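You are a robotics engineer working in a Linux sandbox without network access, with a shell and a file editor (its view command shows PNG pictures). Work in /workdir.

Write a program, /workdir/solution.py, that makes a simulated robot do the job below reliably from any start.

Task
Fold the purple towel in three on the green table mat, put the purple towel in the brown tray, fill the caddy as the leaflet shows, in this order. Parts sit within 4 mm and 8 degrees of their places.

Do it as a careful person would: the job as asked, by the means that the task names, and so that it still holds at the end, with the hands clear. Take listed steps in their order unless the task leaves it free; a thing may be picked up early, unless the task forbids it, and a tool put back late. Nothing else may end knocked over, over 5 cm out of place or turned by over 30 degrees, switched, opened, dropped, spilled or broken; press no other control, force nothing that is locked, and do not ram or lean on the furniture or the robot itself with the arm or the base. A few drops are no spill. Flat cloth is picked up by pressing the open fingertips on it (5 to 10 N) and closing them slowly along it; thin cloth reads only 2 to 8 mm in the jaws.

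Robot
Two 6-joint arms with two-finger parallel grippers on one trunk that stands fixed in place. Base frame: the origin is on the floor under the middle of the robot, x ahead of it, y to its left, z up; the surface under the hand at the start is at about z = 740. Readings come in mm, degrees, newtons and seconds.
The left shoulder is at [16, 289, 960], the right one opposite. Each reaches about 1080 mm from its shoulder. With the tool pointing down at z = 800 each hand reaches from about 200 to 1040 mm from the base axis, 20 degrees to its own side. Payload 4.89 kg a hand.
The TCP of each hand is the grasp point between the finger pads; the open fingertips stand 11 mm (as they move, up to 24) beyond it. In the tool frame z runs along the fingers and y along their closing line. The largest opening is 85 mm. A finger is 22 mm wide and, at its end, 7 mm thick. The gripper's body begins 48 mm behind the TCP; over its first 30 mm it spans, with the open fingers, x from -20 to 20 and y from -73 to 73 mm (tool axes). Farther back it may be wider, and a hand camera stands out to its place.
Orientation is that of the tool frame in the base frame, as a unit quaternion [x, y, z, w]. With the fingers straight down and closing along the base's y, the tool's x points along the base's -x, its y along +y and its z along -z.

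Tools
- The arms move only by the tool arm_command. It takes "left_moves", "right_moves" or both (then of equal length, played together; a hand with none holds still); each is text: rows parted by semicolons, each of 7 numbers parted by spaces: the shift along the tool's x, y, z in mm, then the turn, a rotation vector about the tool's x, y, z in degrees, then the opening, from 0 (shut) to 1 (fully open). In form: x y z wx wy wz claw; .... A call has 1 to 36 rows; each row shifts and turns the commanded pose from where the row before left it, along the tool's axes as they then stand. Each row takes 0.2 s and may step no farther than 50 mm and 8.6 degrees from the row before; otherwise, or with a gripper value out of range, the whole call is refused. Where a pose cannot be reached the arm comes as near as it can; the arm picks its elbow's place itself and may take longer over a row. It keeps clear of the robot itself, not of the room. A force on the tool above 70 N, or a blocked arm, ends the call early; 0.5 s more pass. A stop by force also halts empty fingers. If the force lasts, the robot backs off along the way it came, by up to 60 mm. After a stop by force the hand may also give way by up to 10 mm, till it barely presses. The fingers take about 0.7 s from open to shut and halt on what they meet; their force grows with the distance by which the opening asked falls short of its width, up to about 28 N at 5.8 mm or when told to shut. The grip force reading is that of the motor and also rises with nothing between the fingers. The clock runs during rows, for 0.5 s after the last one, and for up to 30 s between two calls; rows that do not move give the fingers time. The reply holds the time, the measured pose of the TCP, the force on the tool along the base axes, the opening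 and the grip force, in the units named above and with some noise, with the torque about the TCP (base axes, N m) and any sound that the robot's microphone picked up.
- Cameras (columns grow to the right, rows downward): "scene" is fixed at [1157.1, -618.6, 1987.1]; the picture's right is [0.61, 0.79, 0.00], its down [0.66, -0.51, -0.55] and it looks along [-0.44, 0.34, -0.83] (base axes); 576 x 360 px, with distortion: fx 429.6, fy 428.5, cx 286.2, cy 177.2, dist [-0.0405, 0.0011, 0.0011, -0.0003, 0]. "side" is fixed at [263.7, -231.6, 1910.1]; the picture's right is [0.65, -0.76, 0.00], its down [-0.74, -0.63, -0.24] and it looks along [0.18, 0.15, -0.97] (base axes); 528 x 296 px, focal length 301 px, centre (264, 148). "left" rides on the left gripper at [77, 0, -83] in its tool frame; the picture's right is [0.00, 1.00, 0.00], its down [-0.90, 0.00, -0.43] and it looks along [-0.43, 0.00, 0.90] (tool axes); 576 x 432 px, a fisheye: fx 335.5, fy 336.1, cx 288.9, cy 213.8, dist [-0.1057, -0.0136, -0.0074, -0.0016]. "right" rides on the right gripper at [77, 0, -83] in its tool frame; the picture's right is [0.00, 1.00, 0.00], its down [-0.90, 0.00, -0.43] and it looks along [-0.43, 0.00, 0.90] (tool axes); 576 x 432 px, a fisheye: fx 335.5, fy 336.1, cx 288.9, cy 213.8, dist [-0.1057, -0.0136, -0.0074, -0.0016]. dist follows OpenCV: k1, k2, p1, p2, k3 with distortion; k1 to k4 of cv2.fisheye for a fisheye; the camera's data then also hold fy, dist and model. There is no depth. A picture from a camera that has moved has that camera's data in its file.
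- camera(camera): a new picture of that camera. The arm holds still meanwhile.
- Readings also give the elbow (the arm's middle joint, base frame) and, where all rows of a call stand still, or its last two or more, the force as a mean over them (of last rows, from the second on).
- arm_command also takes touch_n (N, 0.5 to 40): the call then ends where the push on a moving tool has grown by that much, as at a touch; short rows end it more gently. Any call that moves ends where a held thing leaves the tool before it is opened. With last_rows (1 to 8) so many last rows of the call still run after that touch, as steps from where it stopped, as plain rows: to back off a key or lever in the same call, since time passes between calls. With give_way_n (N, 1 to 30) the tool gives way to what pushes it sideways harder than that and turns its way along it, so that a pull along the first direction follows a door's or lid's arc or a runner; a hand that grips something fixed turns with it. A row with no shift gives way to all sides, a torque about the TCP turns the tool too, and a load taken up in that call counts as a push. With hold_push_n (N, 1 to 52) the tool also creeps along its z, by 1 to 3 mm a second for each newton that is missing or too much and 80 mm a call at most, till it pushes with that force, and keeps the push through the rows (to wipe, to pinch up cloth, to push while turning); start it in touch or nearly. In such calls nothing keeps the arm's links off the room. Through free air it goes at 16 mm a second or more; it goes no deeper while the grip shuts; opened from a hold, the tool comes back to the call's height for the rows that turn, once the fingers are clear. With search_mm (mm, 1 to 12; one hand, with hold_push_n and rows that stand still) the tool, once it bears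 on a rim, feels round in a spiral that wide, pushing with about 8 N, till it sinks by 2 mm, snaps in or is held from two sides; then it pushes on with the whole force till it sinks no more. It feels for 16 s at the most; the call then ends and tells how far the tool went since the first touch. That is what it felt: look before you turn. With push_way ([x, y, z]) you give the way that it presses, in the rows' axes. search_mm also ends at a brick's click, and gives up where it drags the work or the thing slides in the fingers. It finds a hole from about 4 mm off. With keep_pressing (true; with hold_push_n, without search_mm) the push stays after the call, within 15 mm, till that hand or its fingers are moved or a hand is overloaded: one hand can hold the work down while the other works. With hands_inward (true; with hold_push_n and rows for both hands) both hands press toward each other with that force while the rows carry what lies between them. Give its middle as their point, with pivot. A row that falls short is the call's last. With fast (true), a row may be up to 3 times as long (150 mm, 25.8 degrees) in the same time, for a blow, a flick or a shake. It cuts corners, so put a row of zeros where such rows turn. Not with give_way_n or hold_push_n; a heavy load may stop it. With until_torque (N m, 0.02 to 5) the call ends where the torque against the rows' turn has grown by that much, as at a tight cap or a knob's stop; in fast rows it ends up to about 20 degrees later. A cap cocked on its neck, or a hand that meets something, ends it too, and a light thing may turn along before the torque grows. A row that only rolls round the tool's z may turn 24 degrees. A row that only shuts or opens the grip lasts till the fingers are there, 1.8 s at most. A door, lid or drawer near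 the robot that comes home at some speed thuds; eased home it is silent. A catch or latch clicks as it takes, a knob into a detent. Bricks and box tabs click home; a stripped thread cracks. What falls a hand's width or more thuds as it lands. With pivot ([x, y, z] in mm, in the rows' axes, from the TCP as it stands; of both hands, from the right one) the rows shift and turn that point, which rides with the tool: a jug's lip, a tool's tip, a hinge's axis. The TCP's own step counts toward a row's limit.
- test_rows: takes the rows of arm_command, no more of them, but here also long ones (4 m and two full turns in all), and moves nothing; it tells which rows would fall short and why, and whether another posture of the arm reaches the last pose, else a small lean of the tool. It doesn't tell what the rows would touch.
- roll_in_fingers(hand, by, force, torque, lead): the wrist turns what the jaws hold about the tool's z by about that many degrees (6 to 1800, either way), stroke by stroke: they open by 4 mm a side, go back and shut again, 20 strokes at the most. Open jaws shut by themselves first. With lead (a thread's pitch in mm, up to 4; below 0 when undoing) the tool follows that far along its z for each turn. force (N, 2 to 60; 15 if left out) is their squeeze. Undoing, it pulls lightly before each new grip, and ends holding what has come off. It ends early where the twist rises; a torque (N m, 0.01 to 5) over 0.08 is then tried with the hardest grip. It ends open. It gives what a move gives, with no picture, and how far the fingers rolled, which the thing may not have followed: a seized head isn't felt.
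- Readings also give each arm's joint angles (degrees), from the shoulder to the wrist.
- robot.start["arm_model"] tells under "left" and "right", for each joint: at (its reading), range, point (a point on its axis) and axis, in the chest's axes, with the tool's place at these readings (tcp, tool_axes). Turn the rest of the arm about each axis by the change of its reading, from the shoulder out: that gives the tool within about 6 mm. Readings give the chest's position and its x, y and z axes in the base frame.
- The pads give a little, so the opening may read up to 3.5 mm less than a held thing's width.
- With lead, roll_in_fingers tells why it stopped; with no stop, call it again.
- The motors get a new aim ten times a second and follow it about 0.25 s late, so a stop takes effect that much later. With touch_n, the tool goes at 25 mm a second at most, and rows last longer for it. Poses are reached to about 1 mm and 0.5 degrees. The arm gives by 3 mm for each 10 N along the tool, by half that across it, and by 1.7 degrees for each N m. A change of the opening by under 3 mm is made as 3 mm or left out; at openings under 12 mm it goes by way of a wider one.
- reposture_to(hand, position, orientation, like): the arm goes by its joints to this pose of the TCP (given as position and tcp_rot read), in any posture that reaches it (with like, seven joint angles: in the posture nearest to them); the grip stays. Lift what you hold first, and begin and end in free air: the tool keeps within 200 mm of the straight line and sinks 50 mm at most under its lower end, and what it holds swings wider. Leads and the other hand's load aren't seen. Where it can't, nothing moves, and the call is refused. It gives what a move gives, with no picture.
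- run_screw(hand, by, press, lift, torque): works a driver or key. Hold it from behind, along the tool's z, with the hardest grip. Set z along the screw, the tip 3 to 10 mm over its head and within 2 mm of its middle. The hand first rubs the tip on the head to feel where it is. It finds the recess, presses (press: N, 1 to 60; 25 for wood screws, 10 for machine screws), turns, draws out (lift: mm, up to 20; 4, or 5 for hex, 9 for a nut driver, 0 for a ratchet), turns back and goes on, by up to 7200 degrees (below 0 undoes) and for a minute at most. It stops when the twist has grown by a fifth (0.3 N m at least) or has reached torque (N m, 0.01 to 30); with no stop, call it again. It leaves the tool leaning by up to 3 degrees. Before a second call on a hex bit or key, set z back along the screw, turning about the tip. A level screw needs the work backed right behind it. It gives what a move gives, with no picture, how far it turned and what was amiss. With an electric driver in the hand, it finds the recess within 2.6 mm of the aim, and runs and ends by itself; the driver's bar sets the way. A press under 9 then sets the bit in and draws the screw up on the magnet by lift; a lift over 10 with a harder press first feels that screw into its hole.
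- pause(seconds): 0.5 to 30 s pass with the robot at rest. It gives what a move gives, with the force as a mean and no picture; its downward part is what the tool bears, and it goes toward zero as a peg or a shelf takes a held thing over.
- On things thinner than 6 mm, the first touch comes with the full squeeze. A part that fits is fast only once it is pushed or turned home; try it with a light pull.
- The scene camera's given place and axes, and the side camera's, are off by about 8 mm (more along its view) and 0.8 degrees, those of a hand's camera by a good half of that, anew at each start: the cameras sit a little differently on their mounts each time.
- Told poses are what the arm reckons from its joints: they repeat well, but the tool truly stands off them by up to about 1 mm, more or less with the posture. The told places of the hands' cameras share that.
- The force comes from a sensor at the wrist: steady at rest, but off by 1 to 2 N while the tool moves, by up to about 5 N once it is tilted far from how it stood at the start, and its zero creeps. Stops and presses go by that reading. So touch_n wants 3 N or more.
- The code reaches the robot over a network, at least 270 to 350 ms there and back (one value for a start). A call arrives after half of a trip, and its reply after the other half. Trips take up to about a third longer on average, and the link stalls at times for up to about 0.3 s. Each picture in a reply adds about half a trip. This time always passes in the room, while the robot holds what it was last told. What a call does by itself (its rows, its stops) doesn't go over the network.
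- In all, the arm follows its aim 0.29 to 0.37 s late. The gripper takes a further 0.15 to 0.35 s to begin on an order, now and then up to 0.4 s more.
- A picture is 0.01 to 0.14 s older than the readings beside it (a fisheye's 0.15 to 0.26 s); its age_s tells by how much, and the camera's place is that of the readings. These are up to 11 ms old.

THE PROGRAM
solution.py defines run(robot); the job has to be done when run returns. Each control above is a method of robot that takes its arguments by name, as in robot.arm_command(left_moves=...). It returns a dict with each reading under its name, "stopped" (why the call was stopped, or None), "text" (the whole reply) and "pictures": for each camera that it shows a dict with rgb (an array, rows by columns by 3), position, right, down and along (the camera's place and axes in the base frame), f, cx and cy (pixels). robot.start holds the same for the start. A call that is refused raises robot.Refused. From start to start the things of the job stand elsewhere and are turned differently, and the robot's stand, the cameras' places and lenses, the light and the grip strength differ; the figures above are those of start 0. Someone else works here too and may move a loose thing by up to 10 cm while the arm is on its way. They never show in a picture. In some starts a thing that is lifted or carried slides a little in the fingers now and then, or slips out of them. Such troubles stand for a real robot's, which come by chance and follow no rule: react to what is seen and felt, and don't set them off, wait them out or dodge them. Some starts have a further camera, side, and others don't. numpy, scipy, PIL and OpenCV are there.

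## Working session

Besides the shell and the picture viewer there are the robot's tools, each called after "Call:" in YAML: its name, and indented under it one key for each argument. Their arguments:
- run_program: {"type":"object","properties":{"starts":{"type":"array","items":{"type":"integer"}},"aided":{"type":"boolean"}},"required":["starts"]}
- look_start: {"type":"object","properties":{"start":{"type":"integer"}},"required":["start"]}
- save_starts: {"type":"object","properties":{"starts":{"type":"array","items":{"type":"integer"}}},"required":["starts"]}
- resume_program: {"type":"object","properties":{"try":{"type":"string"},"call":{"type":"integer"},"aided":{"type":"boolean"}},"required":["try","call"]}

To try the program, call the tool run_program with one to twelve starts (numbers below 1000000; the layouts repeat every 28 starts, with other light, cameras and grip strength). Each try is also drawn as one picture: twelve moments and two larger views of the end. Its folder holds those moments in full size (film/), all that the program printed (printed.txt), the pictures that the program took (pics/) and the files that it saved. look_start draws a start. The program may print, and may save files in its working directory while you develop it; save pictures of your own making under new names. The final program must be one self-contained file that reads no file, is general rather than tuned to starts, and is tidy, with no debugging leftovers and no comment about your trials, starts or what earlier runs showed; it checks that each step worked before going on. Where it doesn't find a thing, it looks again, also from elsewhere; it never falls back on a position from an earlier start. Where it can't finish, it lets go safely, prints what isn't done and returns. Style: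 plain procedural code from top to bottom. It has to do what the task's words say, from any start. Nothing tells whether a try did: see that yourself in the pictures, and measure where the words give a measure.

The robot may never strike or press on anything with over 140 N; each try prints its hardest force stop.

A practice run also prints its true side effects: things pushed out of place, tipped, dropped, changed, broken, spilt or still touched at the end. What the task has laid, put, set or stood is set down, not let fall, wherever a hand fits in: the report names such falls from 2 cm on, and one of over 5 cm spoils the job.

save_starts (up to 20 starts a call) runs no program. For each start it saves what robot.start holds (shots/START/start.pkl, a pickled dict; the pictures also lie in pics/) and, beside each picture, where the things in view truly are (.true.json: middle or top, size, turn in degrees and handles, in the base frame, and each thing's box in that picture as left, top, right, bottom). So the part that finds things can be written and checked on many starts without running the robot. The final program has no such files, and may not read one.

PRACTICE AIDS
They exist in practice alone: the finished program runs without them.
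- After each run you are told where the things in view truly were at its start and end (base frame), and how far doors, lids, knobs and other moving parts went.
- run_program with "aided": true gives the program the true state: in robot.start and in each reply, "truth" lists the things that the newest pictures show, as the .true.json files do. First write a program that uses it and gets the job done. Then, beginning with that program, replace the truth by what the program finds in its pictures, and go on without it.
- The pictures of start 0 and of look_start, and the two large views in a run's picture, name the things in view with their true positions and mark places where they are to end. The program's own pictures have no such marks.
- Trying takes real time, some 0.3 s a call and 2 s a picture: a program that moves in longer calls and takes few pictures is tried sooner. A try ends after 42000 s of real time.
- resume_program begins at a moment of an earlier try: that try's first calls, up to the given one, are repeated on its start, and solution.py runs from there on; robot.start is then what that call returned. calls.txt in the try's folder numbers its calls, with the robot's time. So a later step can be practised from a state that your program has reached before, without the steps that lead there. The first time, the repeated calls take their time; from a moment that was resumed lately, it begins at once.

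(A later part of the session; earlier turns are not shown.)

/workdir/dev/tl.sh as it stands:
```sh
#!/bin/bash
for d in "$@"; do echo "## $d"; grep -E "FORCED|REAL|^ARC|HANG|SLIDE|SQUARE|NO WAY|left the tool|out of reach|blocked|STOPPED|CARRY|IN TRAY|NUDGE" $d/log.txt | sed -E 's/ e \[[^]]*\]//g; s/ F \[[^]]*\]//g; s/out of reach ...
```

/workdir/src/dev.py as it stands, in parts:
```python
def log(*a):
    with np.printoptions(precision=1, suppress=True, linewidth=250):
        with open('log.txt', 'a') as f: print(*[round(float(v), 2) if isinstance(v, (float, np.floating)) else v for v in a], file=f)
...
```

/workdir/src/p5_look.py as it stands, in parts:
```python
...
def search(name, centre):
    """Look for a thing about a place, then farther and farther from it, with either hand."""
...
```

```bash
cd /workdir && bash dev/tl.sh runs/035_start{23,5,8,13,19,1,2,6} ; for s in 1 2 6 8 24 12 13 14 19; do echo "# $s"; grep FINAL runs/035_start$s/log.txt | tr '\n' '|' | sed 's/FINAL //g; s/  */ /g'; echo; done
```

```text
## runs/035_start23
SLIDE -1 100 [-98.9 -94.1]|ARC 1 15 [-100.8 -100.8]|SQUARE? 198.21 [320.5 221.8] 0.89|SQUARE? 301.58 [320.5 221.8] 0.89|SQUARE? 341.0 [320.5 221.8] 0.89|SQUARE? 440.37 [320.5 221.8] 0.89|SLIDE 1 167 [220.5 231.8]|SLIDE 1 117 [220.2 219.9]|HANG -1 [ 543.1 172. 1194.5] [-0.1 0.3 -0.9]|SQUARE? 341.0 [302.2 415.7] 0.89|SQUARE? 440.37 [302.2 415.7] 0.89|HANG -1 [ 543.6 164.7 1194.5] [ 0. 0. -1.]|SQUARE? 341.0 [301.8 423.7] 0.92|SQUARE? 440.37 [301.8 423.7] 0.92|SLIDE -1 117 [-187.2 -173.7]|SLIDE -1 52 [-101.7 -116.4]|ARC 1 15 [-100.8 -100.8]| t=497.6 l [ 383.2 -273.1 799.5] w 7.9 r [ 633.3 -204.9 791.5] w 4.0 row 14 (row 14: the arm would meet the other arm; short by 8.0 mm and 1.0 degrees| t=500.3 l [ 385.5 -278.3 786.8] w 7.9 r [ 635.1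 -206.7 778. ] w 4.0 row 1 (row 1: the arm would meet the other arm; short by 8.0 mm and 1.0 degrees)'| t=507.0 l [ 389.5 -290.2 783.4] w 24.5 r [ 636.1 -208.7 779.6] w 24.8 row 3 (row 3: the arm would meet the other arm; short by 3.0 mm and 1.0 degrees| t=510.8 l [ 389.3 -290. 831.1] w 24.5 r [ 635.8 -208.5 813.2] w 24.8 row 7 (row 7: the arm would meet the other arm; short by 13.0 mm and 0.0 degrees| t=513.6 l [ 389.1 -290. 857.4] w 24.5 row 1 (row 1: the arm would meet the other arm; short by 18.0 mm and 0.0 degrees)']| t=517.4 l [ 389.3 -290. 875.3] w 85.3 r [ 635.9 -209. 865.9] w 24.8 row 2 (row 2: the arm would meet the other arm; short by 9.0 mm and 0.0 degrees)'|SQUARE? 198.21 [307.7 269.7] 0.88|SQUARE? 301.58 [307.7 269.7] 0.88|SQUARE? 341.0 [307.7 269.7] 0.88|SQUARE? 440.37 [307.7 269.7] 0.88|SLIDE 1 92 [163.6 180.2]|SLIDE 1 102 [185.9 185. ]|HANG -1 [ 536.3 196.8 1194.5] [-0.1 0.3 -0.9]|NO WAY {'left': (array([ 440.1, 461.9, 1000. ]), array([ 0., 0., -1.]), array([ 396.4, -266.3, 875. ]))}|SQUARE? 341.0 [302. 402.9] 0.87|SQUARE? 440.37 [302. 402.9] 0.87|HANG -1 [ 524.7 185. 1194.5] [ 0. 0. -1.]|SQUARE? 341.0 [302.2 446.6] 0.89|SQUARE? 440.37 [302.2 446.6] 0.89|HANG -1 [ 529.8 178.5 1194.5] [ 0. 0. -1.]|STOPPED the towel would not lie folded|
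## runs/035_start5
ARC 1 20 [-101.5 -101.5]| t=95.6 l [ 271.1 -133. 843.5] w 4.0 r [ 528.1 -137.3 843.4] w 0.0 stopped in row 9 (right hand)|SQUARE? 444.06 [309.1 434.3] 0.87|SQUARE? 442.57 [309.1 434.3] 0.87|SLIDE 1 57 [226.3 218. ]|SLIDE 1 17 [182.1 174.1]|SLIDE 1 17 [178.2 163.8]|SLIDE 1 17 [173.3 161. ]|HANG -1 [ 519.5 92.2 1196.4] [ 0. 0.3 -0.9]|SQUARE? 444.06 [303.1 436.1] 0.85|SQUARE? 442.57 [303.1 436.1] 0.85|HANG -1 [ 544.9 66.9 1196.4] [ 0. 0. -1.]|SQUARE? 444.06 [300.6 442.9] 0.9|SQUARE? 442.57 [300.6 442.9] 0.9|SLIDE 1 17 [185.1 187.7]|HANG -1 [ 584.1 52.4 1196.4] [ 0. 0. -1.]|SQUARE? 444.06 [306.5 452. ] 0.9|SQUARE? 442.57 [306.5 452. ] 0.9|SLIDE 1 22 [ 97.1 105. ]|HANG -1 [ 610.3 26. 1196.4] [ 0. 0. -1.]|SQUARE? 444.06 [321. 428.] 0.88|SQUARE? 442.57 [321. 428.] 0.88|HANG -1 [ 614.5 19.1 1196.4] [ 0. 0. -1.]|SQUARE? 444.06 [313. 441.] 0.92|SQUARE? 442.57 [313. 441.] 0.92|SLIDE 1 22 [190.8 189.9]|HANG -1 [ 641.5 -0.3 1196.4] [ 0. 0. -1.]|STOPPED the towel would not lie folded|
## runs/035_start8
SLIDE -1 100 [-117.7 -106.3]|ARC 1 25 [-103.6 -103.6]|SQUARE? 200.36 [310.2 216.6] 0.9|SLIDE 1 102.64 [143.8 163.8]|SLIDE 1 127 [217.5 233.9]|SLIDE 1 17 [119.5 123.3]|ARC -1 -30 [125.4 125.8]| t=311.0 l [ 403.5 -240. 820.8] w 0.0 r [ 652.6 -186.4 822.3] w 8.1 stopped in row 4 (left hand)|SQUARE? 297.78 [305.8 301.7] 0.93|ARC -1 -30 [124.3 121.3]| t=359.9 l [ 417.6 -250.7 815.6] w 0.0 r [ 658.4 -197.5 817. ] w 5.9 stopped in row 3 (left hand)|SQUARE? 297.78 [304.6 305.3] 0.93|ARC -1 -30 [124.9 122.1]| t=404.9 l [ 421.1 -257.8 820. ] w 0.0 r [ 661.3 -199.6 820.8] w 5.9 stopped in row 4 (left hand)|SQUARE? 297.78 [304.3 307.4] 0.92|SLIDE 1 22 [124.6 125.7]|ARC -1 -30 [125.2 125.7]| t=472.9 l [ 418.5 -252.2 818.1] w 0.0 r [ 663.7 -193.3 817. ] w 4.5 stopped in row 3 (left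 hand)|SQUARE? 297.78 [306.7 301.9] 0.93|ARC -1 -30 [124.4 122. ]| t=518.6 l [ 427. -257.9 820.6] w 0.0 r [ 664.6 -198.2 820.2] w 4.5 stopped in row 4 (left hand)|SQUARE? 297.78 [307.4 304.6] 0.92|SLIDE 1 22 [125. 122.4]|ARC -1 -30 [125.8 125.5]| t=587.2 l [ 420. -248.6 821.2] w 0.0 r [ 664.3 -191.1 821.7] w 5.6 stopped in row 4 (left hand)|SQUARE? 297.78 [307.6 303.4] 0.93|ARC -1 -30 [121. 121.1]|SQUARE? 152.14 [306. 154.8] 0.94|CARRY -1 [513. -50.1 740. ] [-0.7 0.1 -0.7]|HANGS [[89, 30, 311], [183, 70, 79], [183, -44, 75], [78, -19, 321]]|IN TRAY [-10.8 -7.2 0. ] [-167.9 -75.8 0. ] [145.2 73.9 0. ]|
## runs/035_start13
ARC 1 30 [-101.2 -101.2]|SQUARE? 300.1 [311.4 304.7] 0.94|ARC -1 -30 [127.2 126.2]| t=181.9 l [ 373. -189.5 845.9] w 0.0 r [ 626.5 -195.6 846.4] w 4.0 stopped in row 11 (left hand)|SQUARE? 296.74 [308.2 295.3] 0.71|SQUARE? 290.33 [308.2 295.3] 0.71|HANG 1 [ 629.3 -345.5 992. ] [ 0. 0. -1.]|SQUARE? 296.74 [315.4 297.2] 0.89|SQUARE? 290.33 [315.4 297.2] 0.89|HANG 1 [ 627.5 -331.8 992. ] [ 0. 0. -1.]|SQUARE? 296.74 [316.1 303.1] 0.86|SQUARE? 290.33 [316.1 303.1] 0.86|HANG 1 [ 618.8 -327. 992. ] [ 0. 0. -1.]|SQUARE? 296.74 [313.6 302.9] 0.91|SQUARE? 290.33 [313.6 302.9] 0.91|HANG 1 [ 620.3 -321.3 992. ] [ 0. 0. -1.]|SQUARE? 296.74 [309.8 288.9] 0.93|ARC -1 -30 [113.3 113.3]|SQUARE? 153.57 [323.4 149.7] 0.87|CARRY -1 [ 509.5 -144.5 740. ] [-0.8 -0.2 -0.5]|HANGS [[133, 5, 357], [227, 6, 85], [170, -55, 73], [87, -12, 337]]|IN TRAY [-5.5 5. 0. ] [-161.3 -87.9 0. ] [155. 55.5 0. ]|
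## runs/035_start19
SLIDE -1 17 [-165.3 -159.9]|ARC 1 30 [-100.3 -100.3]|SQUARE? 296.62 [310.9 298.1] 0.93|SLIDE 1 52 [152.9 153.3]|ARC -1 -30 [124. 123.]|SQUARE? 147.84 [311.5 150.6] 0.92|CARRY 1 [ 594.7 -163.7 740. ] [ 0.9 -0.1 -0.5]|HANGS [[-164, 78, 69], [-83, 37, 322], [-65, -10, 332], [-158, -34, 61]]|IN TRAY [ 5.6 18.6 0. ] [-149.3 -54.8 0. ] [160.7 97.5 0. ]|
## runs/035_start1
SLIDE -1 57 [-122. -115.9]|ARC 1 10 [-100.9 -100.9]|SQUARE? 283.3 [305.2 288.9] 0.92|SLIDE 1 107 [195.5 204.4]|SLIDE 1 27 [124.3 128. ]|ARC -1 -30 [119.3 120.4]|SQUARE? 138.06 [317.1 149.7] 0.92|CARRY 1 [ 608.4 -171.1 740. ] [ 0.9 -0.1 -0.5]|HANGS [[-154, 62, 63], [-85, 37, 327], [-109, -8, 345], [-173, -17, 65]]|IN TRAY [ 3.7 -7.5 0. ] [-153.6 -80.6 0. ] [161.4 68.3 0. ]|
## runs/035_start2
SLIDE -1 42 [-208. -206.]|ARC 1 30 [-102. -102.]|SQUARE? 298.75 [313.5 294.2] 0.92|SLIDE 1 42 [142.7 141.3]|ARC -1 -30 [122. 120.]|SQUARE? 142.22 [309.5 146.3] 0.91|CARRY 1 [ 594.3 -153.9 740. ] [ 0.9 0.2 -0.5]|HANGS [[-159, 68, 66], [-80, 32, 320], [-77, -15, 335], [-166, -32, 63]]|IN TRAY [ 1.1 -6.4 0. ] [-158.2 -83.2 0. ] [160.1 66.5 0. ]|
## runs/035_start6
ARC 1 30 [-101.3 -101.3]|SQUARE? 300.01 [310.4 314.4] 0.94|SLIDE 1 37 [145.2 148. ]|ARC -1 -30 [131.1 132.1]|SQUARE? 163.1 [310. 165.4] 0.93|CARRY 1 [ 601.5 -155.3 740. ] [ 0.8 -0.2 -0.5]|HANGS [[-162, 69, 61], [-74, 45, 310], [-75, -11, 325], [-170, -41, 59]]|IN TRAY [ 5.5 10.7 0. ] [-149.9 -75.1 0. ] [161.7 83.7 0. ]|
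# 1
drainer [ -0.5 -24.7 6. ] tilt 0 0 yaw 0.0|soap [ -1.4 -24.1 23. ] tilt 0 0 yaw -1.0|green [ 0.2 33.3 34. ] tilt 0 0 yaw 23.0|blue [45.6 33.6 34. ] tilt 0 0 yaw -86.0|orange [-44.8 33.9 34. ] tilt 0 0 yaw -30.0|
# 2
drainer [ 0.7 -24.2 6. ] tilt 0 0 yaw 0.0|soap [ -0.2 -24.6 23. ] tilt 0 0 yaw 1.0|green [ 0.3 33.5 34. ] tilt 0 0 yaw -82.0|blue [44.6 34. 34. ] tilt 0 0 yaw 56.0|orange [-45.3 33.5 34. ] tilt 0 0 yaw -66.0|
# 6
drainer [ 0.8 -25.3 6. ] tilt 0 0 yaw 0.0|soap [ -0.3 -24.5 23. ] tilt 0 0 yaw 0.0|green [ 0.6 33.7 34. ] tilt 0 0 yaw 35.0|blue [45.5 33.3 34. ] tilt 0 0 yaw 47.0|orange [-44.3 34.2 34. ] tilt 0 0 yaw -60.0|
# 8
drainer [ -0.6 -25. 6. ] tilt 0 0 yaw 0.0|soap [ 0.4 -24. 23. ] tilt 0 0 yaw 0.0|green [-0.6 34. 34. ] tilt 0 0 yaw -90.0|blue [45.4 33.8 34. ] tilt 0 0 yaw 76.0|orange [-45.6 33.2 34. ] tilt 0 0 yaw 0.0|
# 24
drainer [ -1.3 -26. 6. ] tilt 0 0 yaw 0.0|soap [ 0.6 -27.2 23. ] tilt 0 0 yaw 0.0|green [-0. 34.1 34. ] tilt 0 0 yaw 81.0|blue [45.1 33.2 34. ] tilt 0 0 yaw -45.0|orange [-45.2 34.1 34. ] tilt 0 0 yaw -3.0|
# 12
drainer [ 0.1 -25. 10. ] tilt 8 8 yaw 0.0|soap [ 0.3 -19. 26. ] tilt 8 8 yaw 0.0|green [ 0.3 38. 29. ] tilt 8 8 yaw -8.0|blue [45.4 38.4 29. ] tilt 8 8 yaw -5.0|orange [-44.7 37.6 29. ] tilt 8 8 yaw -20.0|
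# 13
drainer [ 2.9 -26.9 6. ] tilt 6 6 yaw 0.0|soap [ 2.9 -24.9 24. ] tilt 6 6 yaw 0.0|green [ 3.8 34.2 34. ] tilt 6 6 yaw 31.0|blue [47.9 33.7 29. ] tilt 6 6 yaw 86.0|orange [-41.2 34.6 39. ] tilt 6 6 yaw -46.0|
# 14
drainer [ -1.5 -27. 6. ] tilt 0 0 yaw 0.0|soap [ -1.5 -27. 23. ] tilt 0 0 yaw 0.0|green [-0.6 33. 34. ] tilt 0 0 yaw 29.0|blue [45.4 32.8 34. ] tilt 0 0 yaw -37.0|orange [-44.6 33.2 34. ] tilt 0 0 yaw -32.0|
# 19
drainer [ 0.9 -24. 8. ] tilt 6 6 yaw 0.0|soap [ 0.2 -22.1 25. ] tilt 6 6 yaw 0.0|green [-0. 37. 30.] tilt 6 6 yaw -36.0|blue [43.6 36.2 32. ] tilt 6 6 yaw -77.0|orange [-45.3 36.2 29. ] tilt 6 6 yaw -13.0|
```

View /workdir/runs/035_start23/film.png

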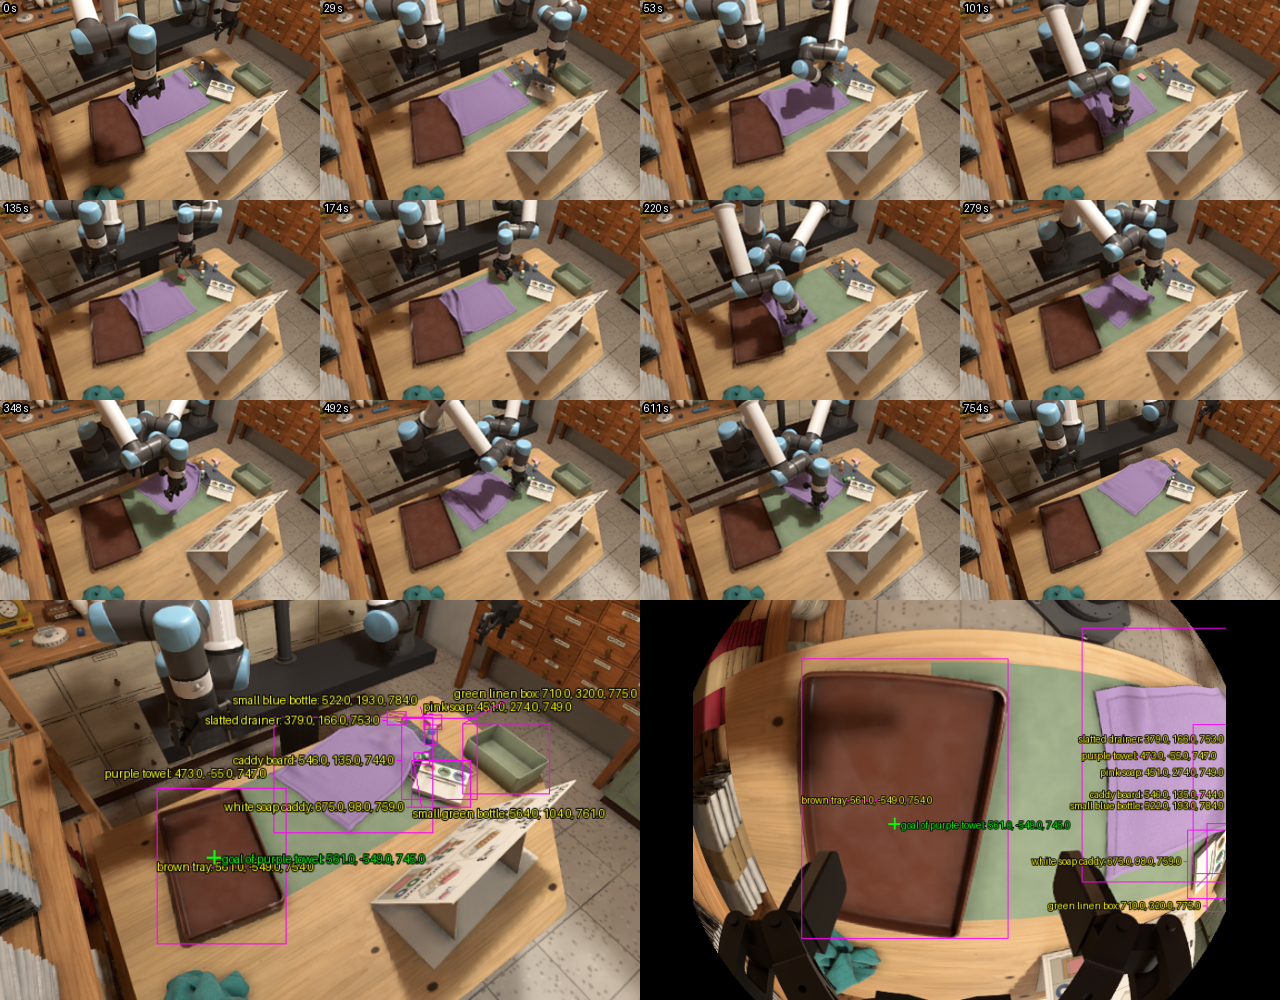

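```bash
cd /workdir && cat > dev/track.py <<'E'
import sys,glob,pickle,numpy as np
name=sys.argv[1]
for d in sys.argv[2:]:
    last=None; print('##',d)
    for f in sorted(glob.glob(d+'/v*.pkl')):
        t=pickle.load(open(f,'rb'))['truth'].get(name)
        if t:
            c=np.r_[t['centre'],t.get('yaw',0),t.get('tilt',0)]
            if last is None or abs(c-last).max()>2.5: print(f[-8:],c); last=c
E
python3 dev/track.py "brown tray" runs/035_start8 runs/035_start23; grep -v -E "calibrate|detect" runs/035_start8/log.txt | sed -E 's/ e \[[^]]*\]//g; s/  +/ /g' | awk '/^SLIDE -1/{f=1} f' | cut -c1-210 | grep -v -E "^ (found|felt|seen|in hand|last look)" | sed -n 1,150p | grep -E "view|SLIDE|ARC|PINCH|hold_push|touch|TOWEL true|stopped"; cat dev/mont.py dev/shot.py
```

```text
## runs/035_start8
v002.pkl [ 565. -483.  754. -105.    0.]
v025.pkl [ 569. -509.  754.  -99.    0.]
## runs/035_start23
v002.pkl [ 560. -514.  754. -105.    0.]
v032.pkl [ 561. -549.  754.  -98.    0.]
SLIDE -1 100 [-117.7 -106.3]
 t=91.7 l [ 418.3 -177.1 768.5] F [0.2 0.5 1. ] w 33.6 r [ 679.1 -173.9 770.8] F [ 0.3 0.6 -0.2] w 33.9 {'touch_n': 4} 
 view 14 right 
 t=97.9 l [ 415.3 -276.8 766.8] F [0.4 3.6 4.4] w 34.4 r [ 676.7 -272.9 766.8] F [0.1 2.4 5.6] w 34.4 {'hold_push_n': 5} 
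 view 15 right 
TOWEL true [[408, -375, 771], [693, -388, 743], [702, -44, 744], [403, -43, 743]] hull [[403, -43], [408, -375], [693, -388], [702, -44]] 786.0 0.78
 view 16 left 
 view 17 left 
 view 18 left 
 view 19 left 
 view 20 left 
 t=136.9 l [451.4 26.1 766.3] F [0.1 0.7 0.5] w 58.5 {'touch_n': 5} 
 view 21 left 
 t=148.2 l [499.2 327.4 767. ] F [ 0.1 0. -0.3] w 36.1 {'touch_n': 4} stopped in row 3 (left hand): the force on the tool changed by as much as was asked; the c 
 view 22 right 
TOWEL true [[408, -375, 771], [693, -388, 743], [702, -44, 744], [403, -43, 743]] hull [[403, -43], [408, -375], [693, -388], [702, -44]] 786.0 0.78
PINCH 1 [-124. 132.] [146. 146.] 0
 t=168.9 l [424.2 -64. 770.6] F [ 0.1 -0.3 0.1] w 34.4 r [679.5 -64.2 769.8] F [ 0.1 0.6 -0.4] w 33.6 {'touch_n': 4} 
 view 23 right 
 t=178.9 l [425.5 -64.4 770.1] F [1.6 1.2 6.7] w 6.4 r [678.9 -63.4 768. ] F [-1.9 -0.5 7.1] w 6.7 {'hold_push_n': 7.0} 
ARC 1 25 [-103.6 -103.6]
 view 24 right 
TOWEL true [[414, -413, 754], [697, -389, 743], [689, -300, 759], [409, -328, 784]] hull [[381, -240], [414, -413], [697, -389], [669, -176]] 795.0 0.46
SLIDE 1 102.64 [143.8 163.8]
 t=213.0 l [ 403.9 -276.6 771.4] F [-0.4 0.4 2.7] w 33.9 r [ 654.7 -222.4 771.9] F [0.6 1.1 1.6] w 33.9 {'touch_n': 4} stopped in row 5 (left hand): the force on the tool changed by as much as was asked; the c 
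 view 25 right 
 t=220.7 l [ 390.3 -175.9 770.2] F [ 0.5 -1.7 4.7] w 34.4 r [ 642.3 -121.9 770.2] F [ 0.6 -1.9 5. ] w 33.9 {'hold_push_n': 5} 
 view 26 right 
TOWEL true [[419, -411, 748], [704, -372, 743], [679, -201, 752], [392, -266, 760]] hull [[368, -137], [419, -411], [704, -372], [654, -75]] 776.0 0.68
PINCH -1 [-130.9 127.5] [-129.6 -130.6] 115
SLIDE 1 127 [217.5 233.9]
 t=242.9 l [ 393.8 -175.5 771.3] F [-0.8 0.5 2.4] w 33.6 r [ 640. -118.8 771.8] F [0. 0.2 2.4] w 33.9 {'touch_n': 4} stopped in row 5 (right hand): the force on the tool changed by as much as was asked; the 
 view 27 right 
 t=251.4 l [373.4 -50. 770.3] F [ 0.3 -1.9 4.6] w 33.9 r [620.3 6.3 770.4] F [ 0.2 -1.3 5. ] w 34.7 {'hold_push_n': 5} 
 view 28 right 
TOWEL true [[396, -306, 744], [688, -245, 743], [659, -75, 752], [372, -141, 760]] hull [[347, -11], [396, -306], [688, -245], [635, 50]] 760.0 0.7
PINCH -1 [-132.2 122. ] [-132.1 -129.5] 5
SLIDE 1 17 [119.5 123.3]
 t=271.7 l [373.9 -50. 771.5] F [-0.6 0.4 2.1] w 34.4 r [620.9 6. 771.8] F [0.4 0. 2.5] w 33.9 {'touch_n': 4} stopped in row 5 (left hand): the force on the tool changed by as much as was asked; the c 
 view 29 right 
 t=276.4 l [370.3 -34.1 770.3] F [ 0. -1.2 4.8] w 34.4 r [617.2 22.7 770.7] F [ 0.6 -1.6 4.2] w 34.4 {'hold_push_n': 5} 
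 view 30 right 
TOWEL true [[392, -290, 744], [685, -229, 743], [656, -59, 752], [368, -124, 760]] hull [[344, 5], [392, -290], [685, -229], [631, 66]] 760.0 0.7
PINCH -1 [-131.9 122.6] [-130.9 -129.1] 0
 t=298.3 l [ 410.2 -263.9 770.1] F [-0.4 -0.2 0.2] w 33.9 r [ 658. -210. 769.9] F [0. 0.6 0. ] w 33.9 {'touch_n': 4} 
 view 31 right 
 t=308.0 l [ 410.7 -264.7 767.9] F [0.7 0.3 8.7] w 5.9 r [ 658. -210.8 769. ] F [ 0.2 -0.1 8.1] w 8.4 {'hold_push_n': 8.0} 
ARC -1 -30 [125.4 125.8]
 t=311.0 l [ 403.5 -240. 820.8] F [-0.2 0.2 0. ] w 0.0 r [ 652.6 -186.4 822.3] F [ 0. 0.5 -0.5] w 8.1 stopped in row 4 (left hand): the held thing left the tool; the commanded pose is now the 
 view 32 right 
TOWEL true [[408, -298, 744], [685, -237, 743], [657, -76, 752], [372, -135, 760]] hull [[347, -7], [408, -298], [685, -237], [637, 49]] 760.0 0.68
PINCH -1 [-125.9 121.5] [-129.9 -126. ] 0
 t=346.1 l [ 421.4 -271.6 770.1] F [-0.3 1. 0.3] w 33.9 r [ 663.9 -216.8 769.7] F [ 0.5 0.5 -0.5] w 34.4 {'touch_n': 4} 
 view 33 right 
 t=357.1 l [ 422.2 -272.3 768. ] F [-0.7 -0.2 6.8] w 4.5 r [ 664.3 -216.4 767.5] F [-1.1 -0.1 6.6] w 6.4 {'hold_push_n': 7.0} 
ARC -1 -30 [124.3 121.3]
 t=359.9 l [ 417.6 -250.7 815.6] F [-0.6 0.7 -0.4] w 0.0 r [ 658.4 -197.5 817. ] F [ 0. 0.5 -0.6] w 5.9 stopped in row 3 (left hand): the held thing left the tool; the commanded pose is now the 
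 view 34 right 
TOWEL true [[414, -308, 744], [692, -242, 743], [659, -80, 752], [376, -144, 760]] hull [[349, -17], [414, -308], [692, -242], [637, 45]] 760.0 0.68
PINCH -1 [-125.4 120.6] [-131. -125.3] 0
 t=391.5 l [ 427.5 -281.9 769.3] F [0. 0.2 0.4] w 34.4 r [ 666.2 -223.3 769.7] F [-0.2 0.3 -0.6] w 34.4 {'touch_n': 4} 
 view 35 right 
 t=402.0 l [ 428.6 -282.6 767.9] F [-0.3 0.1 8.4] w 5.3 r [ 666.6 -223.6 767.7] F [0.9 0. 6. ] w 6.7 {'hold_push_n': 7.0} 
ARC -1 -30 [124.9 122.1]
 t=404.9 l [ 421.1 -257.8 820. ] F [ 0. 0.2 -1.2] w 0.0 r [ 661.3 -199.6 820.8] F [ 0.5 0.1 -0.9] w 5.9 stopped in row 4 (left hand): the held thing left the tool; the commanded pose is now the 
import sys,cv2,numpy as np
out,cols,scale=sys.argv[1],int(sys.argv[2]),float(sys.argv[3])
ims=[]
for f in sys.argv[4:]:
    im=cv2.imread(f)
    im=cv2.resize(im,None,fx=scale,fy=scale,interpolation=cv2.INTER_AREA if scale<1 else cv2.INTER_CUBIC)
    cv2.putText(im,f[-34:],(2,12),0,0.4,(0,255,255),1)
    ims.append(im)
h=max(i.shape[0] for i in ims);w=max(i.shape[1] for i in ims)
rows=(len(ims)+cols-1)//cols
M=np.zeros((rows*h,cols*w,3),np.uint8)
for k,i in enumerate(ims): M[k//cols*h:k//cols*h+i.shape[0],k%cols*w:k%cols*w+i.shape[1]]=i
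cv2.imwrite(out,M)
# shot.py out cols scale marker back rundirs... : the picture(s) taken `back` views before each log line with marker
import sys,pickle,cv2,numpy as np,re
out,cols,scale,marker,back=sys.argv[1],int(sys.argv[2]),float(sys.argv[3]),sys.argv[4],int(sys.argv[5])
ims=[]
for d in sys.argv[6:]:
    n=0
    for l in open(d+'/log.txt'):
        if l.startswith('   view'): n=int(l.split()[1])
        elif re.search(marker,l):
            try: im=cv2.imdecode(pickle.load(open('%s/v%03d.pkl'%(d,n-back),'rb'))['pic']['png'],1)
            except FileNotFoundError: continue
            im=cv2.resize(im,None,fx=scale,fy=scale,interpolation=cv2.INTER_AREA)
            cv2.putText(im,d.split('/')[-1]+' v%d'%(n-back),(2,12),0,0.4,(0,255,255),1); ims.append(im)
h=max(i.shape[0] for i in ims);w=max(i.shape[1] for i in ims)
M=np.zeros(((len(ims)+cols-1)//cols*h,min(cols,len(ims))*w,3),np.uint8)
for k,i in enumerate(ims): M[k//cols*h:k//cols*h+i.shape[0],k%cols*w:k%cols*w+i.shape[1]]=i
cv2.imwrite(out,M)
```

```bash
cd /workdir && cat > dev/vs.py <<'E'
# vs.py out cols scale rundir:v1,v2,... ...
import sys,pickle,cv2,numpy as np
out,cols,scale=sys.argv[1],int(sys.argv[2]),float(sys.argv[3]); ims=[]
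for a in sys.argv[4:]:
    d,vs=a.split(':')
    for n in map(int,vs.split(',')):
        im=cv2.imdecode(pickle.load(open('runs/%s/v%03d.pkl'%(d,n),'rb'))['pic']['png'],1)
        im=cv2.resize(im,None,fx=scale,fy=scale,interpolation=cv2.INTER_AREA)
        cv2.putText(im,d+' v%d'%n,(2,12),0,0.4,(0,255,255),1); ims.append(im)
h=max(i.shape[0] for i in ims);w=max(i.shape[1] for i in ims)
M=np.zeros(((len(ims)+cols-1)//cols*h,min(cols,len(ims))*w,3),np.uint8)
for k,i in enumerate(ims): M[k//cols*h:k//cols*h+i.shape[0],k%cols*w:k%cols*w+i.shape[1]]=i
cv2.imwrite(out,M)
E
python3 dev/vs.py /tmp/a.png 3 0.8 035_start8:1,15,23,24,26,30,31,32,33; grep -v -E "calibrate|detect" runs/035_start8/log.txt | sed -E 's/ e \[[^]]*\]//g; s/  +/ /g' | awk '/^ARC 1/{f=1} f' | cut -c1-210 | head -12
```

```text
ARC 1 25 [-103.6 -103.6]
 t=184.3 l [ 422.4 -270.5 777.7] F [2.4 1.1 1.5] w 5.6 r [ 679.6 -271.5 779.5] F [-1.1 -0.3 -0.5] w 5.6 
 t=185.4 l [ 422.3 -270.3 777.8] F [2. 1.1 1.6] w 5.6 r [ 679.4 -271.5 779.5] F [-1.3 -0.3 0.1] w 5.6 
 t=187.8 l [ 422.1 -270.5 776.9] F [0.8 0.7 0.4] w 24.9 r [ 679.5 -271.5 779.7] F [ 0.5 -0.4 -0.4] w 25.5 
 t=190.2 l [ 421.2 -330.4 784.6] F [0.2 2. 0.2] w 24.4 r [ 679.1 -332.3 786.6] F [ 0.5 0.3 -0.1] w 25.5 
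 t=192.8 l [ 421.6 -331.5 872.8] F [-0.4 0.7 -0.6] w 24.9 r [ 679.2 -332. 875.3] F [-0.4 0.9 -0.4] w 25.5 
 t=199.2 l [441.3 461.2 999.7] F [-0.3 -0.5 0.2] w 85.1 
 t=201.7 r [ 601.8 -209.7 1113.5] F [0.4 0. 0.1] w 85.1 
 view 24 right 
TOWEL seen [ 536.5 -300.6] yaw 7.77 [310.2 216.6] fill 0.9
TOWEL true [[414, -413, 754], [697, -389, 743], [689, -300, 759], [409, -328, 784]] hull [[381, -240], [414, -413], [697, -389], [669, -176]] 795.0 0.46
SQUARE? 200.36 [310.2 216.6] 0.9
```

View /tmp/a.png

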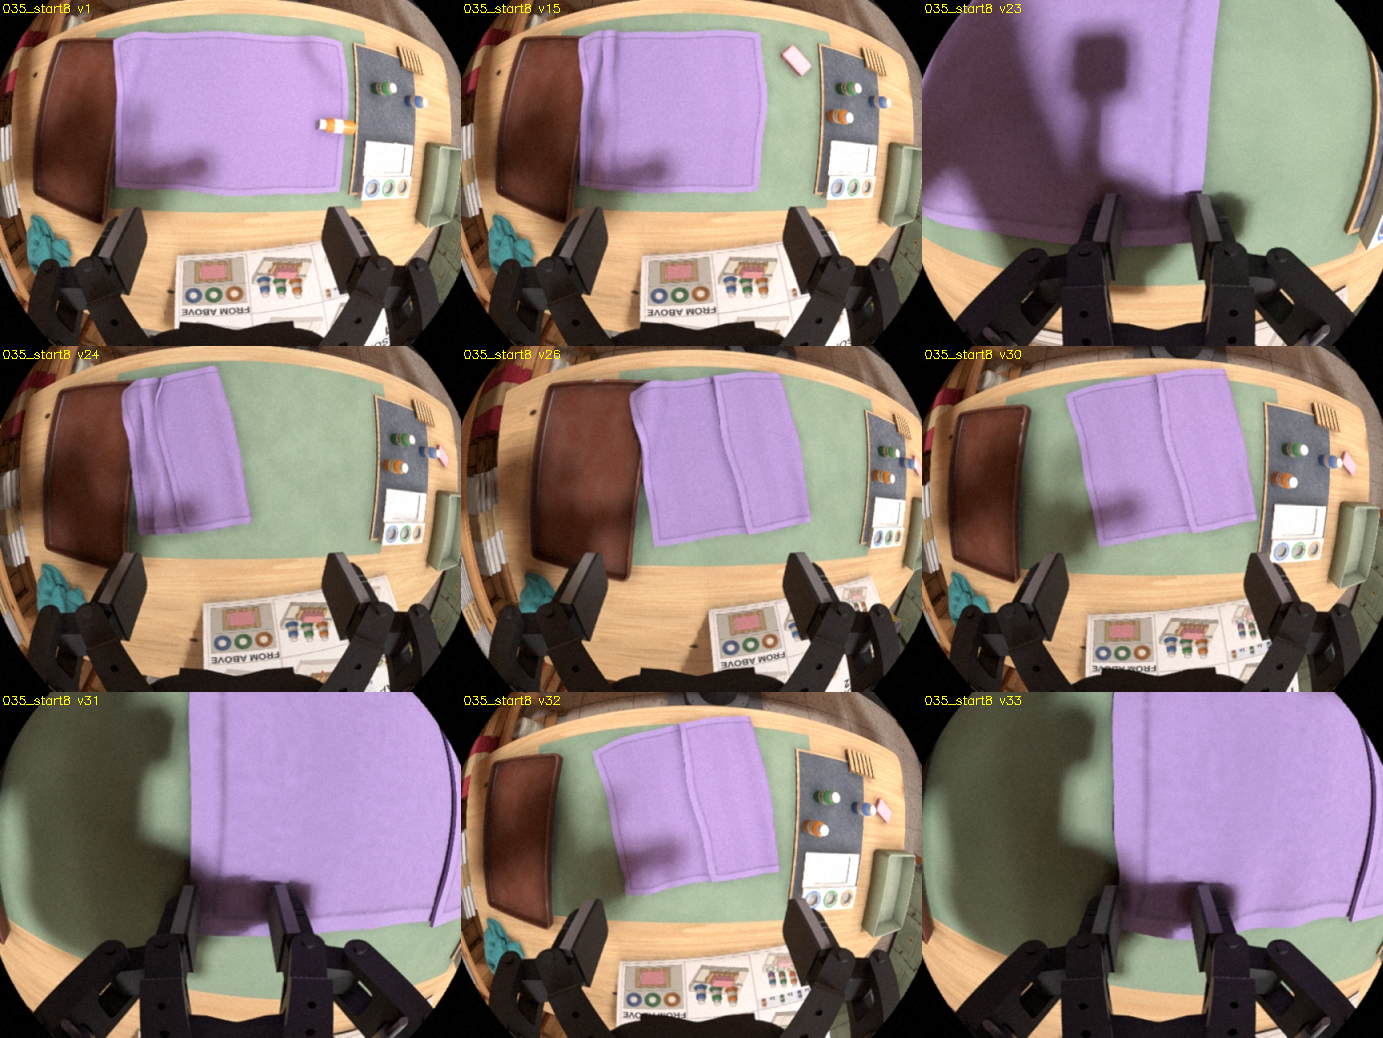

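```bash
cd /workdir && cat dev/pinches.py; ls runs | cut -d_ -f1 | sort -u | tr '\n' ' '
```

```text
import re,sys,glob
for d in sys.argv[1:]:
    L=[l for l in open(d+'/log.txt') if l.startswith(('   t=','PINCH'))]
    out=[]
    for i,l in enumerate(L[:-1]):
        if l.startswith('PINCH'): side=l.split()[1]
        if re.search(r"hold_push_n': ([7-9])",l) and ' l [' in l:
            n=next((x for x in L[i+1:] if x.startswith('   t=')),'')
            out.append('%s:%s>%s%s'%(side,'/'.join(re.findall(r' w ([\d.]+)',l)),'/'.join(re.findall(r' w ([\d.]+)',n)),' LOST' if 'left the tool' in n else ''))
    print(d[5:],' | '.join(out))
003 004 005 006 007 008 009 010 011 012 013 014 015 016 017 018 019 020 021 022 023 024 025 026 027 028 029 030 031 032 033 034 035 
```

```bash
cd /workdir && cat > dev/pinch2.py <<'E'
import re,sys,glob,ast,numpy as np
def nums(s): return np.array(list(map(float,s.split())))
def hands(l): return {h:(nums(p),nums(F),float(w)) for h,p,F,w in re.findall(r' ([lr]) \[([^\]]*)\] e \[[^\]]*\] F \[([^\]]*)\] w ([\d.]+)',l)}
for d in sys.argv[1:]:
    try: L=[l for l in open(d+'/log.txt') if l.startswith(('   t=','PINCH','TOWEL true','ARC','HANG ','FORCED'))]
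    except FileNotFoundError: continue
    C=None; side='?'
    for i,l in enumerate(L[:-1]):
        if l.startswith('TOWEL true'): C=np.array(ast.literal_eval(l[11:l.index(']]')+2]),float)
        if l.startswith('PINCH'): side=l.split()[1]
        if re.search(r"hold_push_n': ([7-9])",l) and ' l [' in l and C is not None:
            n=next((x for x in L[i+1:] if x.startswith('   t=')),'')
            if any(x.startswith('FORCED') for x in L[i+1:i+4]): continue
            a,b=hands(l),hands(n); o=[]
            if len(a)<2 or len(b)<2: continue
            ex=(a['r'][0]-a['l'][0])[:2]; ex/=np.linalg.norm(ex); ey=np.array([-ex[1],ex[0]])
            for h in 'lr':
                c=C[np.linalg.norm(C[:,:2]-a[h][0][:2],axis=1).argmin(),:2]; v=a[h][0][:2]-c
                o.append('%s (%3.0f,%3.0f) z%.1f F%.0f w%.1f>%.1f'%(h,abs(v@ex),abs(v@ey),a[h][0][2]-740,a[h][1][2],a[h][2],b[h][2]))
            m=re.search(r'row (\d+) \((\w+)',n)
            print(d[5:].replace('start',''),side.rjust(2),L[i+1][:3],*o,('LOST %s %s'%m.groups()) if 'left the tool' in n else '')
E
python3 dev/pinch2.py runs/02[5-9]_* runs/03* | awk '{print}' > /tmp/p.txt; wc -l /tmp/p.txt; grep -c LOST /tmp/p.txt; cat /tmp/p.txt | tail -130
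```

```text
33 /tmp/p.txt
3
025_17  1 ARC l ( 23, 29) z27.8 F7 w5.9>4.4 r ( 18, 26) z27.7 F7 w4.8>4.4 
025_17 -1     l ( 25, 23) z27.6 F8 w0.0>34.0 r ( 22, 21) z28.2 F6 w4.4>34.0 
025_17  1 HAN l ( 25, 73) z31.5 F7 w6.3>4.4 r (  3, 88) z30.2 F7 w7.8>4.1 
025_17  1 HAN l ( 30,108) z30.3 F7 w8.9>8.9 r ( 12,116) z30.3 F7 w8.5>5.9 
025_17 -1 ARC l ( 23, 21) z27.5 F7 w3.3>3.0 r ( 20, 21) z27.8 F9 w4.4>4.4 
025_201 -1 HAN l ( 22, 24) z27.3 F8 w4.3>0.0 r ( 23, 28) z27.5 F8 w7.2>5.8 LOST 4 left
025_201 -1 HAN l ( 22, 23) z27.5 F7 w5.0>0.0 r ( 23, 29) z27.8 F6 w4.3>4.3 LOST 4 left
025_201  1 ARC l (  8,125) z30.1 F7 w6.5>5.8 r ( 19, 95) z30.1 F8 w7.2>4.7 
025_201 -1 HAN l ( 18, 26) z32.4 F7 w8.3>7.6 r ( 10, 25) z32.5 F7 w6.1>3.6 
025_201  1 ARC l ( 20, 20) z27.6 F6 w4.3>4.0 r ( 23, 19) z26.7 F7 w6.5>6.1 
025_201 -1     l (  8, 14) z32.3 F8 w4.3>33.8 r ( 18, 24) z31.0 F7 w0.0>33.8 
025_201 -1     l (  7, 18) z33.1 F8 w6.5>34.6 r ( 15, 24) z30.8 F8 w0.0>33.8 
025_201 -1     l ( 12, 20) z33.9 F8 w7.6>33.8 r ( 15, 24) z30.9 F8 w0.0>33.8 
025_201 -1     l ( 11, 21) z32.9 F10 w7.9>33.8 r ( 14, 25) z30.6 F9 w0.0>33.8 
025_22 -1 HAN l ( 18, 20) z28.0 F7 w4.1>4.1 r ( 26, 23) z28.0 F7 w3.6>3.6 
025_22  1     l ( 22, 20) z27.3 F7 w0.0>34.3 r ( 20, 22) z28.1 F7 w2.4>34.3 
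025_22 -1 HAN l ( 18, 22) z27.7 F7 w3.6>3.6 r ( 26, 24) z28.1 F7 w4.1>4.1 
025_22  1 ARC l ( 20, 24) z28.3 F6 w5.3>4.4 r ( 21, 22) z27.9 F6 w4.1>3.2 
025_22  1     l ( 20,  6) z32.6 F7 w0.0>34.0 r ( 11,  3) z32.8 F7 w3.6>34.0 
025_22  1     l ( 19, 11) z32.3 F8 w1.5>34.3 r ( 13,  3) z32.8 F8 w3.6>34.3 
025_22  1     l ( 19,  9) z32.1 F8 w0.0>34.0 r ( 13,  3) z32.8 F8 w3.6>33.7 
025_22  1 HAN l ( 18, 10) z32.1 F8 w2.4>0.0 r ( 14,  5) z33.1 F8 w3.2>2.7 LOST 4 left
025_22 -1 ARC l ( 16,  7) z32.3 F7 w4.4>4.1 r ( 16, 10) z33.8 F7 w7.7>7.1 
025_22  1     l ( 20, 38) z36.1 F6 w0.0>34.0 r (  4,  1) z44.1 F7 w8.0>34.3 
025_22  1     l ( 17, 34) z39.2 F7 w0.0>33.7 r (  4,  3) z44.0 F8 w7.1>34.0 
025_22  1 HAN l ( 13, 35) z35.0 F8 w6.0>3.2 r (  3,  2) z43.3 F8 w8.0>7.1 
025_22 -1 ARC l ( 19, 20) z27.9 F9 w4.4>4.4 r (  7, 70) z32.5 F7 w7.7>6.5 
025_22  1 HAN l ( 42, 28) z31.9 F7 w10.4>10.0 r (  8, 10) z36.2 F7 w7.1>6.0 
025_6 -1 HAN l ( 22, 21) z28.4 F7 w4.1>4.1 r ( 21, 21) z27.9 F7 w4.4>4.1 
025_6  1 ARC l ( 23, 23) z28.3 F7 w3.2>2.4 r ( 20, 22) z28.2 F8 w8.3>3.2 
025_6  1 HAN l ( 33, 20) z30.3 F8 w6.8>6.5 r (  9,  2) z32.4 F7 w7.7>7.7 
025_6  1 HAN l ( 32,103) z31.0 F6 w4.4>4.4 r (  0,  8) z32.5 F7 w6.8>4.4 
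025_6 -1 ARC l ( 35, 42) z27.7 F8 w3.2>2.7 r ( 17, 23) z27.6 F8 w4.8>4.4 Traceback (most recent call last):
  File "/workdir/dev/pinch2.py", line 10, in <module>
    if l.startswith('PINCH'): side=l.split()[1]
                                   ~~~~~~~~~^^^
IndexError: list index out of range
```

```bash
cd /workdir && sed -i 's/side=l.split()\[1\]/side=(l.split()+["?"])[1]/' dev/pinch2.py && python3 dev/pinch2.py runs/03* > /tmp/p.txt; wc -l /tmp/p.txt; grep -c LOST /tmp/p.txt; cat /tmp/p.txt | tail -100
```

```text
62 /tmp/p.txt
10
034_0  1     l ( 22, 24) z28.6 F3 w17.6>34.0 r ( 26, 22) z28.7 F3 w7.6>34.0 
034_0  1 ARC l ( 20, 25) z27.6 F7 w4.0>3.6 r ( 23, 22) z28.1 F8 w3.6>3.2 
034_0 -1 ARC l ( 18, 22) z27.7 F7 w4.0>3.6 r ( 25, 20) z29.5 F8 w4.0>4.0 
034_1  1 ARC l ( 21, 23) z27.8 F7 w8.4>8.0 r ( 22, 23) z27.4 F7 w3.6>2.8 
034_16  1 ARC l ( 24, 25) z27.8 F7 w2.6>2.3 r ( 22, 20) z27.4 F8 w5.9>2.3 
034_16 -1 ARC l ( 19, 21) z27.8 F8 w3.6>3.3 r ( 26, 21) z28.3 F8 w4.0>4.0 
034_26  1 ARC l ( 18, 32) z27.4 F7 w4.4>4.4 r ( 27, 25) z28.9 F7 w3.9>3.6 
034_26 -1 ARC l ( 21, 14) z26.7 F8 w6.0>3.9 r ( 24, 21) z28.0 F8 w4.4>3.9 
034_27  1 ARC l ( 20, 28) z28.7 F6 w4.0>4.0 r ( 25, 24) z27.4 F7 w4.0>3.2 
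034_27 -1 ARC l ( 19, 18) z26.8 F6 w4.0>4.0 r ( 24, 22) z27.5 F7 w4.0>4.0 
035_1  1 ARC l ( 21, 25) z28.2 F7 w4.0>3.6 r ( 25, 21) z27.5 F7 w4.4>3.6 
035_1 -1 ARC l ( 20, 19) z28.5 F8 w4.0>4.0 r ( 22, 22) z28.8 F9 w4.0>4.0 
035_12  1 ARC l ( 22, 21) z29.5 F6 w4.8>4.4 r ( 21, 18) z28.7 F6 w3.6>3.6 
035_12 -1 ARC l ( 26, 23) z26.9 F7 w4.4>4.0 r ( 22, 25) z28.4 F6 w3.2>3.2 
035_13  1 ARC l ( 23, 18) z27.6 F7 w4.3>4.0 r ( 17, 18) z27.9 F6 w4.0>4.0 
035_13 -1 ARC l ( 24, 25) z27.9 F6 w3.7>0.0 r ( 23, 28) z29.3 F7 w4.0>4.0 LOST 11 left
035_13  1 HAN l ( 26,103) z29.6 F8 w6.5>4.7 r (  7,110) z30.2 F7 w6.5>4.3 
035_13  1 HAN l ( 29, 94) z29.7 F7 w4.7>4.0 r (  4,107) z30.1 F8 w8.4>8.4 
035_13  1 HAN l ( 29, 91) z29.6 F8 w5.9>4.7 r (  7,104) z30.4 F6 w8.4>8.4 
035_13  1 HAN l ( 27,100) z29.9 F7 w6.8>5.9 r ( 15, 99) z30.5 F7 w4.3>4.3 
035_13 -1 ARC l (  7, 10) z29.4 F7 w7.8>4.3 r ( 25, 22) z28.6 F7 w4.3>4.3 
035_14  1 ARC l ( 21, 21) z28.9 F8 w4.5>3.9 r ( 23, 20) z27.3 F6 w4.8>4.5 
035_14 -1     l ( 19, 21) z29.2 F2 w8.1>33.9 r ( 24, 24) z28.2 F2 w9.2>33.9 
035_14 -1     l ( 17, 20) z28.1 F2 w19.6>34.4 r ( 25, 24) z27.7 F2 w21.3>33.6 
035_14 -1 ARC l ( 20, 20) z27.6 F7 w4.5>3.9 r ( 24, 24) z27.2 F7 w4.5>3.9 
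035_19  1 ARC l ( 21, 29) z27.9 F7 w4.1>4.1 r ( 24, 25) z28.7 F7 w3.7>3.7 
035_19 -1 ARC l ( 26, 17) z27.1 F7 w4.4>4.4 r ( 23, 24) z27.6 F8 w4.1>4.1 
035_2  1 ARC l ( 19, 30) z27.5 F7 w4.3>4.3 r ( 26, 26) z28.9 F6 w4.1>4.1 
035_2 -1 ARC l ( 17, 16) z26.8 F8 w4.8>4.8 r ( 24, 21) z27.6 F9 w4.3>4.3 
035_23  1 ARC l ( 23, 26) z28.8 F7 w3.6>3.6 r ( 21, 27) z28.4 F7 w4.0>4.0 
035_23 -1 HAN l ( 21, 18) z27.7 F7 w4.0>4.0 r ( 24, 21) z27.8 F6 w4.7>4.3 
035_23 -1 HAN l ( 17, 19) z27.5 F7 w4.0>4.0 r ( 23, 20) z27.3 F7 w4.0>4.0 
035_23  1 ARC l ( 15, 22) z27.6 F9 w8.3>7.9 r ( 24, 24) z28.0 F7 w4.3>4.0 
035_23 -1 HAN l ( 16, 17) z28.0 F8 w4.0>4.0 r ( 24, 20) z27.6 F7 w4.0>4.0 
035_23 -1 HAN l ( 18, 18) z27.2 F7 w4.3>4.0 r ( 25, 20) z27.6 F7 w4.0>4.0 
035_23 -1 HAN l ( 15, 17) z27.4 F6 w4.0>4.0 r ( 26, 20) z27.8 F7 w4.0>4.0 
035_24  1 ARC l ( 23, 22) z28.4 F7 w3.6>2.1 r ( 19, 20) z27.0 F7 w4.8>4.5 
035_24 -1 ARC l ( 21, 22) z30.3 F7 w3.9>3.6 r ( 22, 25) z27.6 F7 w4.5>3.6 
035_25  1 ARC l ( 27, 24) z28.4 F7 w8.0>0.0 r ( 18, 23) z28.4 F7 w2.9>2.9 LOST 3 left
035_25  1 ARC l ( 20, 26) z27.9 F8 w6.4>3.2 r ( 18, 19) z27.9 F7 w6.1>2.9 
035_25 -1 ARC l ( 23, 23) z28.4 F8 w8.0>0.0 r ( 22, 23) z29.0 F8 w5.1>5.1 LOST 3 left
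035_25 -1 ARC l ( 19, 24) z28.2 F7 w6.1>2.9 r ( 17, 27) z28.4 F6 w6.1>3.2 
035_5  1 ARC l ( 21, 20) z28.2 F7 w4.3>4.0 r ( 23, 20) z27.4 F7 w4.3>0.0 LOST 9 right
035_5 -1 HAN l ( 16, 23) z27.7 F8 w7.3>2.6 r ( 29, 27) z27.4 F10 w8.2>7.6 
035_5 -1     l ( 14, 24) z27.1 F8 w0.0>33.7 r ( 21, 27) z28.0 F7 w4.3>34.3 
035_5 -1 HAN l ( 17, 19) z27.3 F6 w3.3>3.3 r ( 22, 27) z27.3 F8 w4.3>4.3 
035_5 -1 HAN l ( 17, 19) z27.5 F6 w3.3>2.6 r ( 26, 26) z28.2 F8 w4.3>4.3 
035_5 -1     l ( 17, 22) z27.6 F7 w0.0>34.0 r ( 25, 28) z27.8 F6 w5.9>34.0 
035_5 -1 HAN l ( 17, 24) z27.4 F8 w4.3>3.6 r ( 24, 24) z28.0 F8 w6.9>5.3 
035_5 -1 HAN l ( 18, 22) z27.5 F7 w4.3>4.0 r ( 29, 25) z28.6 F7 w7.3>5.0 
035_5 -1 HAN l ( 17, 20) z27.5 F8 w3.6>3.6 r ( 26, 23) z27.8 F8 w4.3>4.0 
035_6  1 ARC l ( 25, 24) z27.6 F6 w4.8>3.6 r ( 18, 23) z28.4 F6 w8.3>4.1 
035_6 -1 ARC l ( 23, 20) z28.5 F7 w4.1>4.1 r ( 22, 22) z28.3 F7 w4.1>4.1 
035_8  1 ARC l ( 22, 21) z30.1 F7 w6.4>5.6 r ( 23, 19) z28.0 F7 w6.7>5.6 
035_8 -1 ARC l ( 24, 21) z27.9 F9 w5.9>0.0 r ( 23, 24) z29.0 F8 w8.4>8.1 LOST 4 left
035_8 -1 ARC l ( 20, 22) z28.0 F7 w4.5>0.0 r ( 16, 25) z27.5 F7 w6.4>5.9 LOST 3 left
035_8 -1 ARC l ( 20, 21) z27.9 F8 w5.3>0.0 r ( 20, 24) z27.7 F6 w6.7>5.9 LOST 4 left
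035_8 -1 ARC l ( 21, 22) z28.0 F8 w5.6>0.0 r ( 20, 24) z27.6 F7 w5.9>4.5 LOST 3 left
035_8 -1 ARC l ( 20, 22) z28.0 F7 w4.8>0.0 r ( 17, 23) z27.7 F6 w6.4>4.5 LOST 4 left
035_8 -1 ARC l ( 22, 20) z27.9 F8 w5.6>0.0 r ( 18, 25) z27.8 F7 w6.7>5.6 LOST 4 left
035_8 -1     l ( 18, 22) z27.9 F7 w0.0>33.9 r ( 18, 26) z28.2 F8 w7.3>34.4 
035_8 -1 ARC l ( 17, 26) z28.1 F7 w5.3>2.8 r ( 21, 24) z27.9 F7 w6.4>3.9 
```

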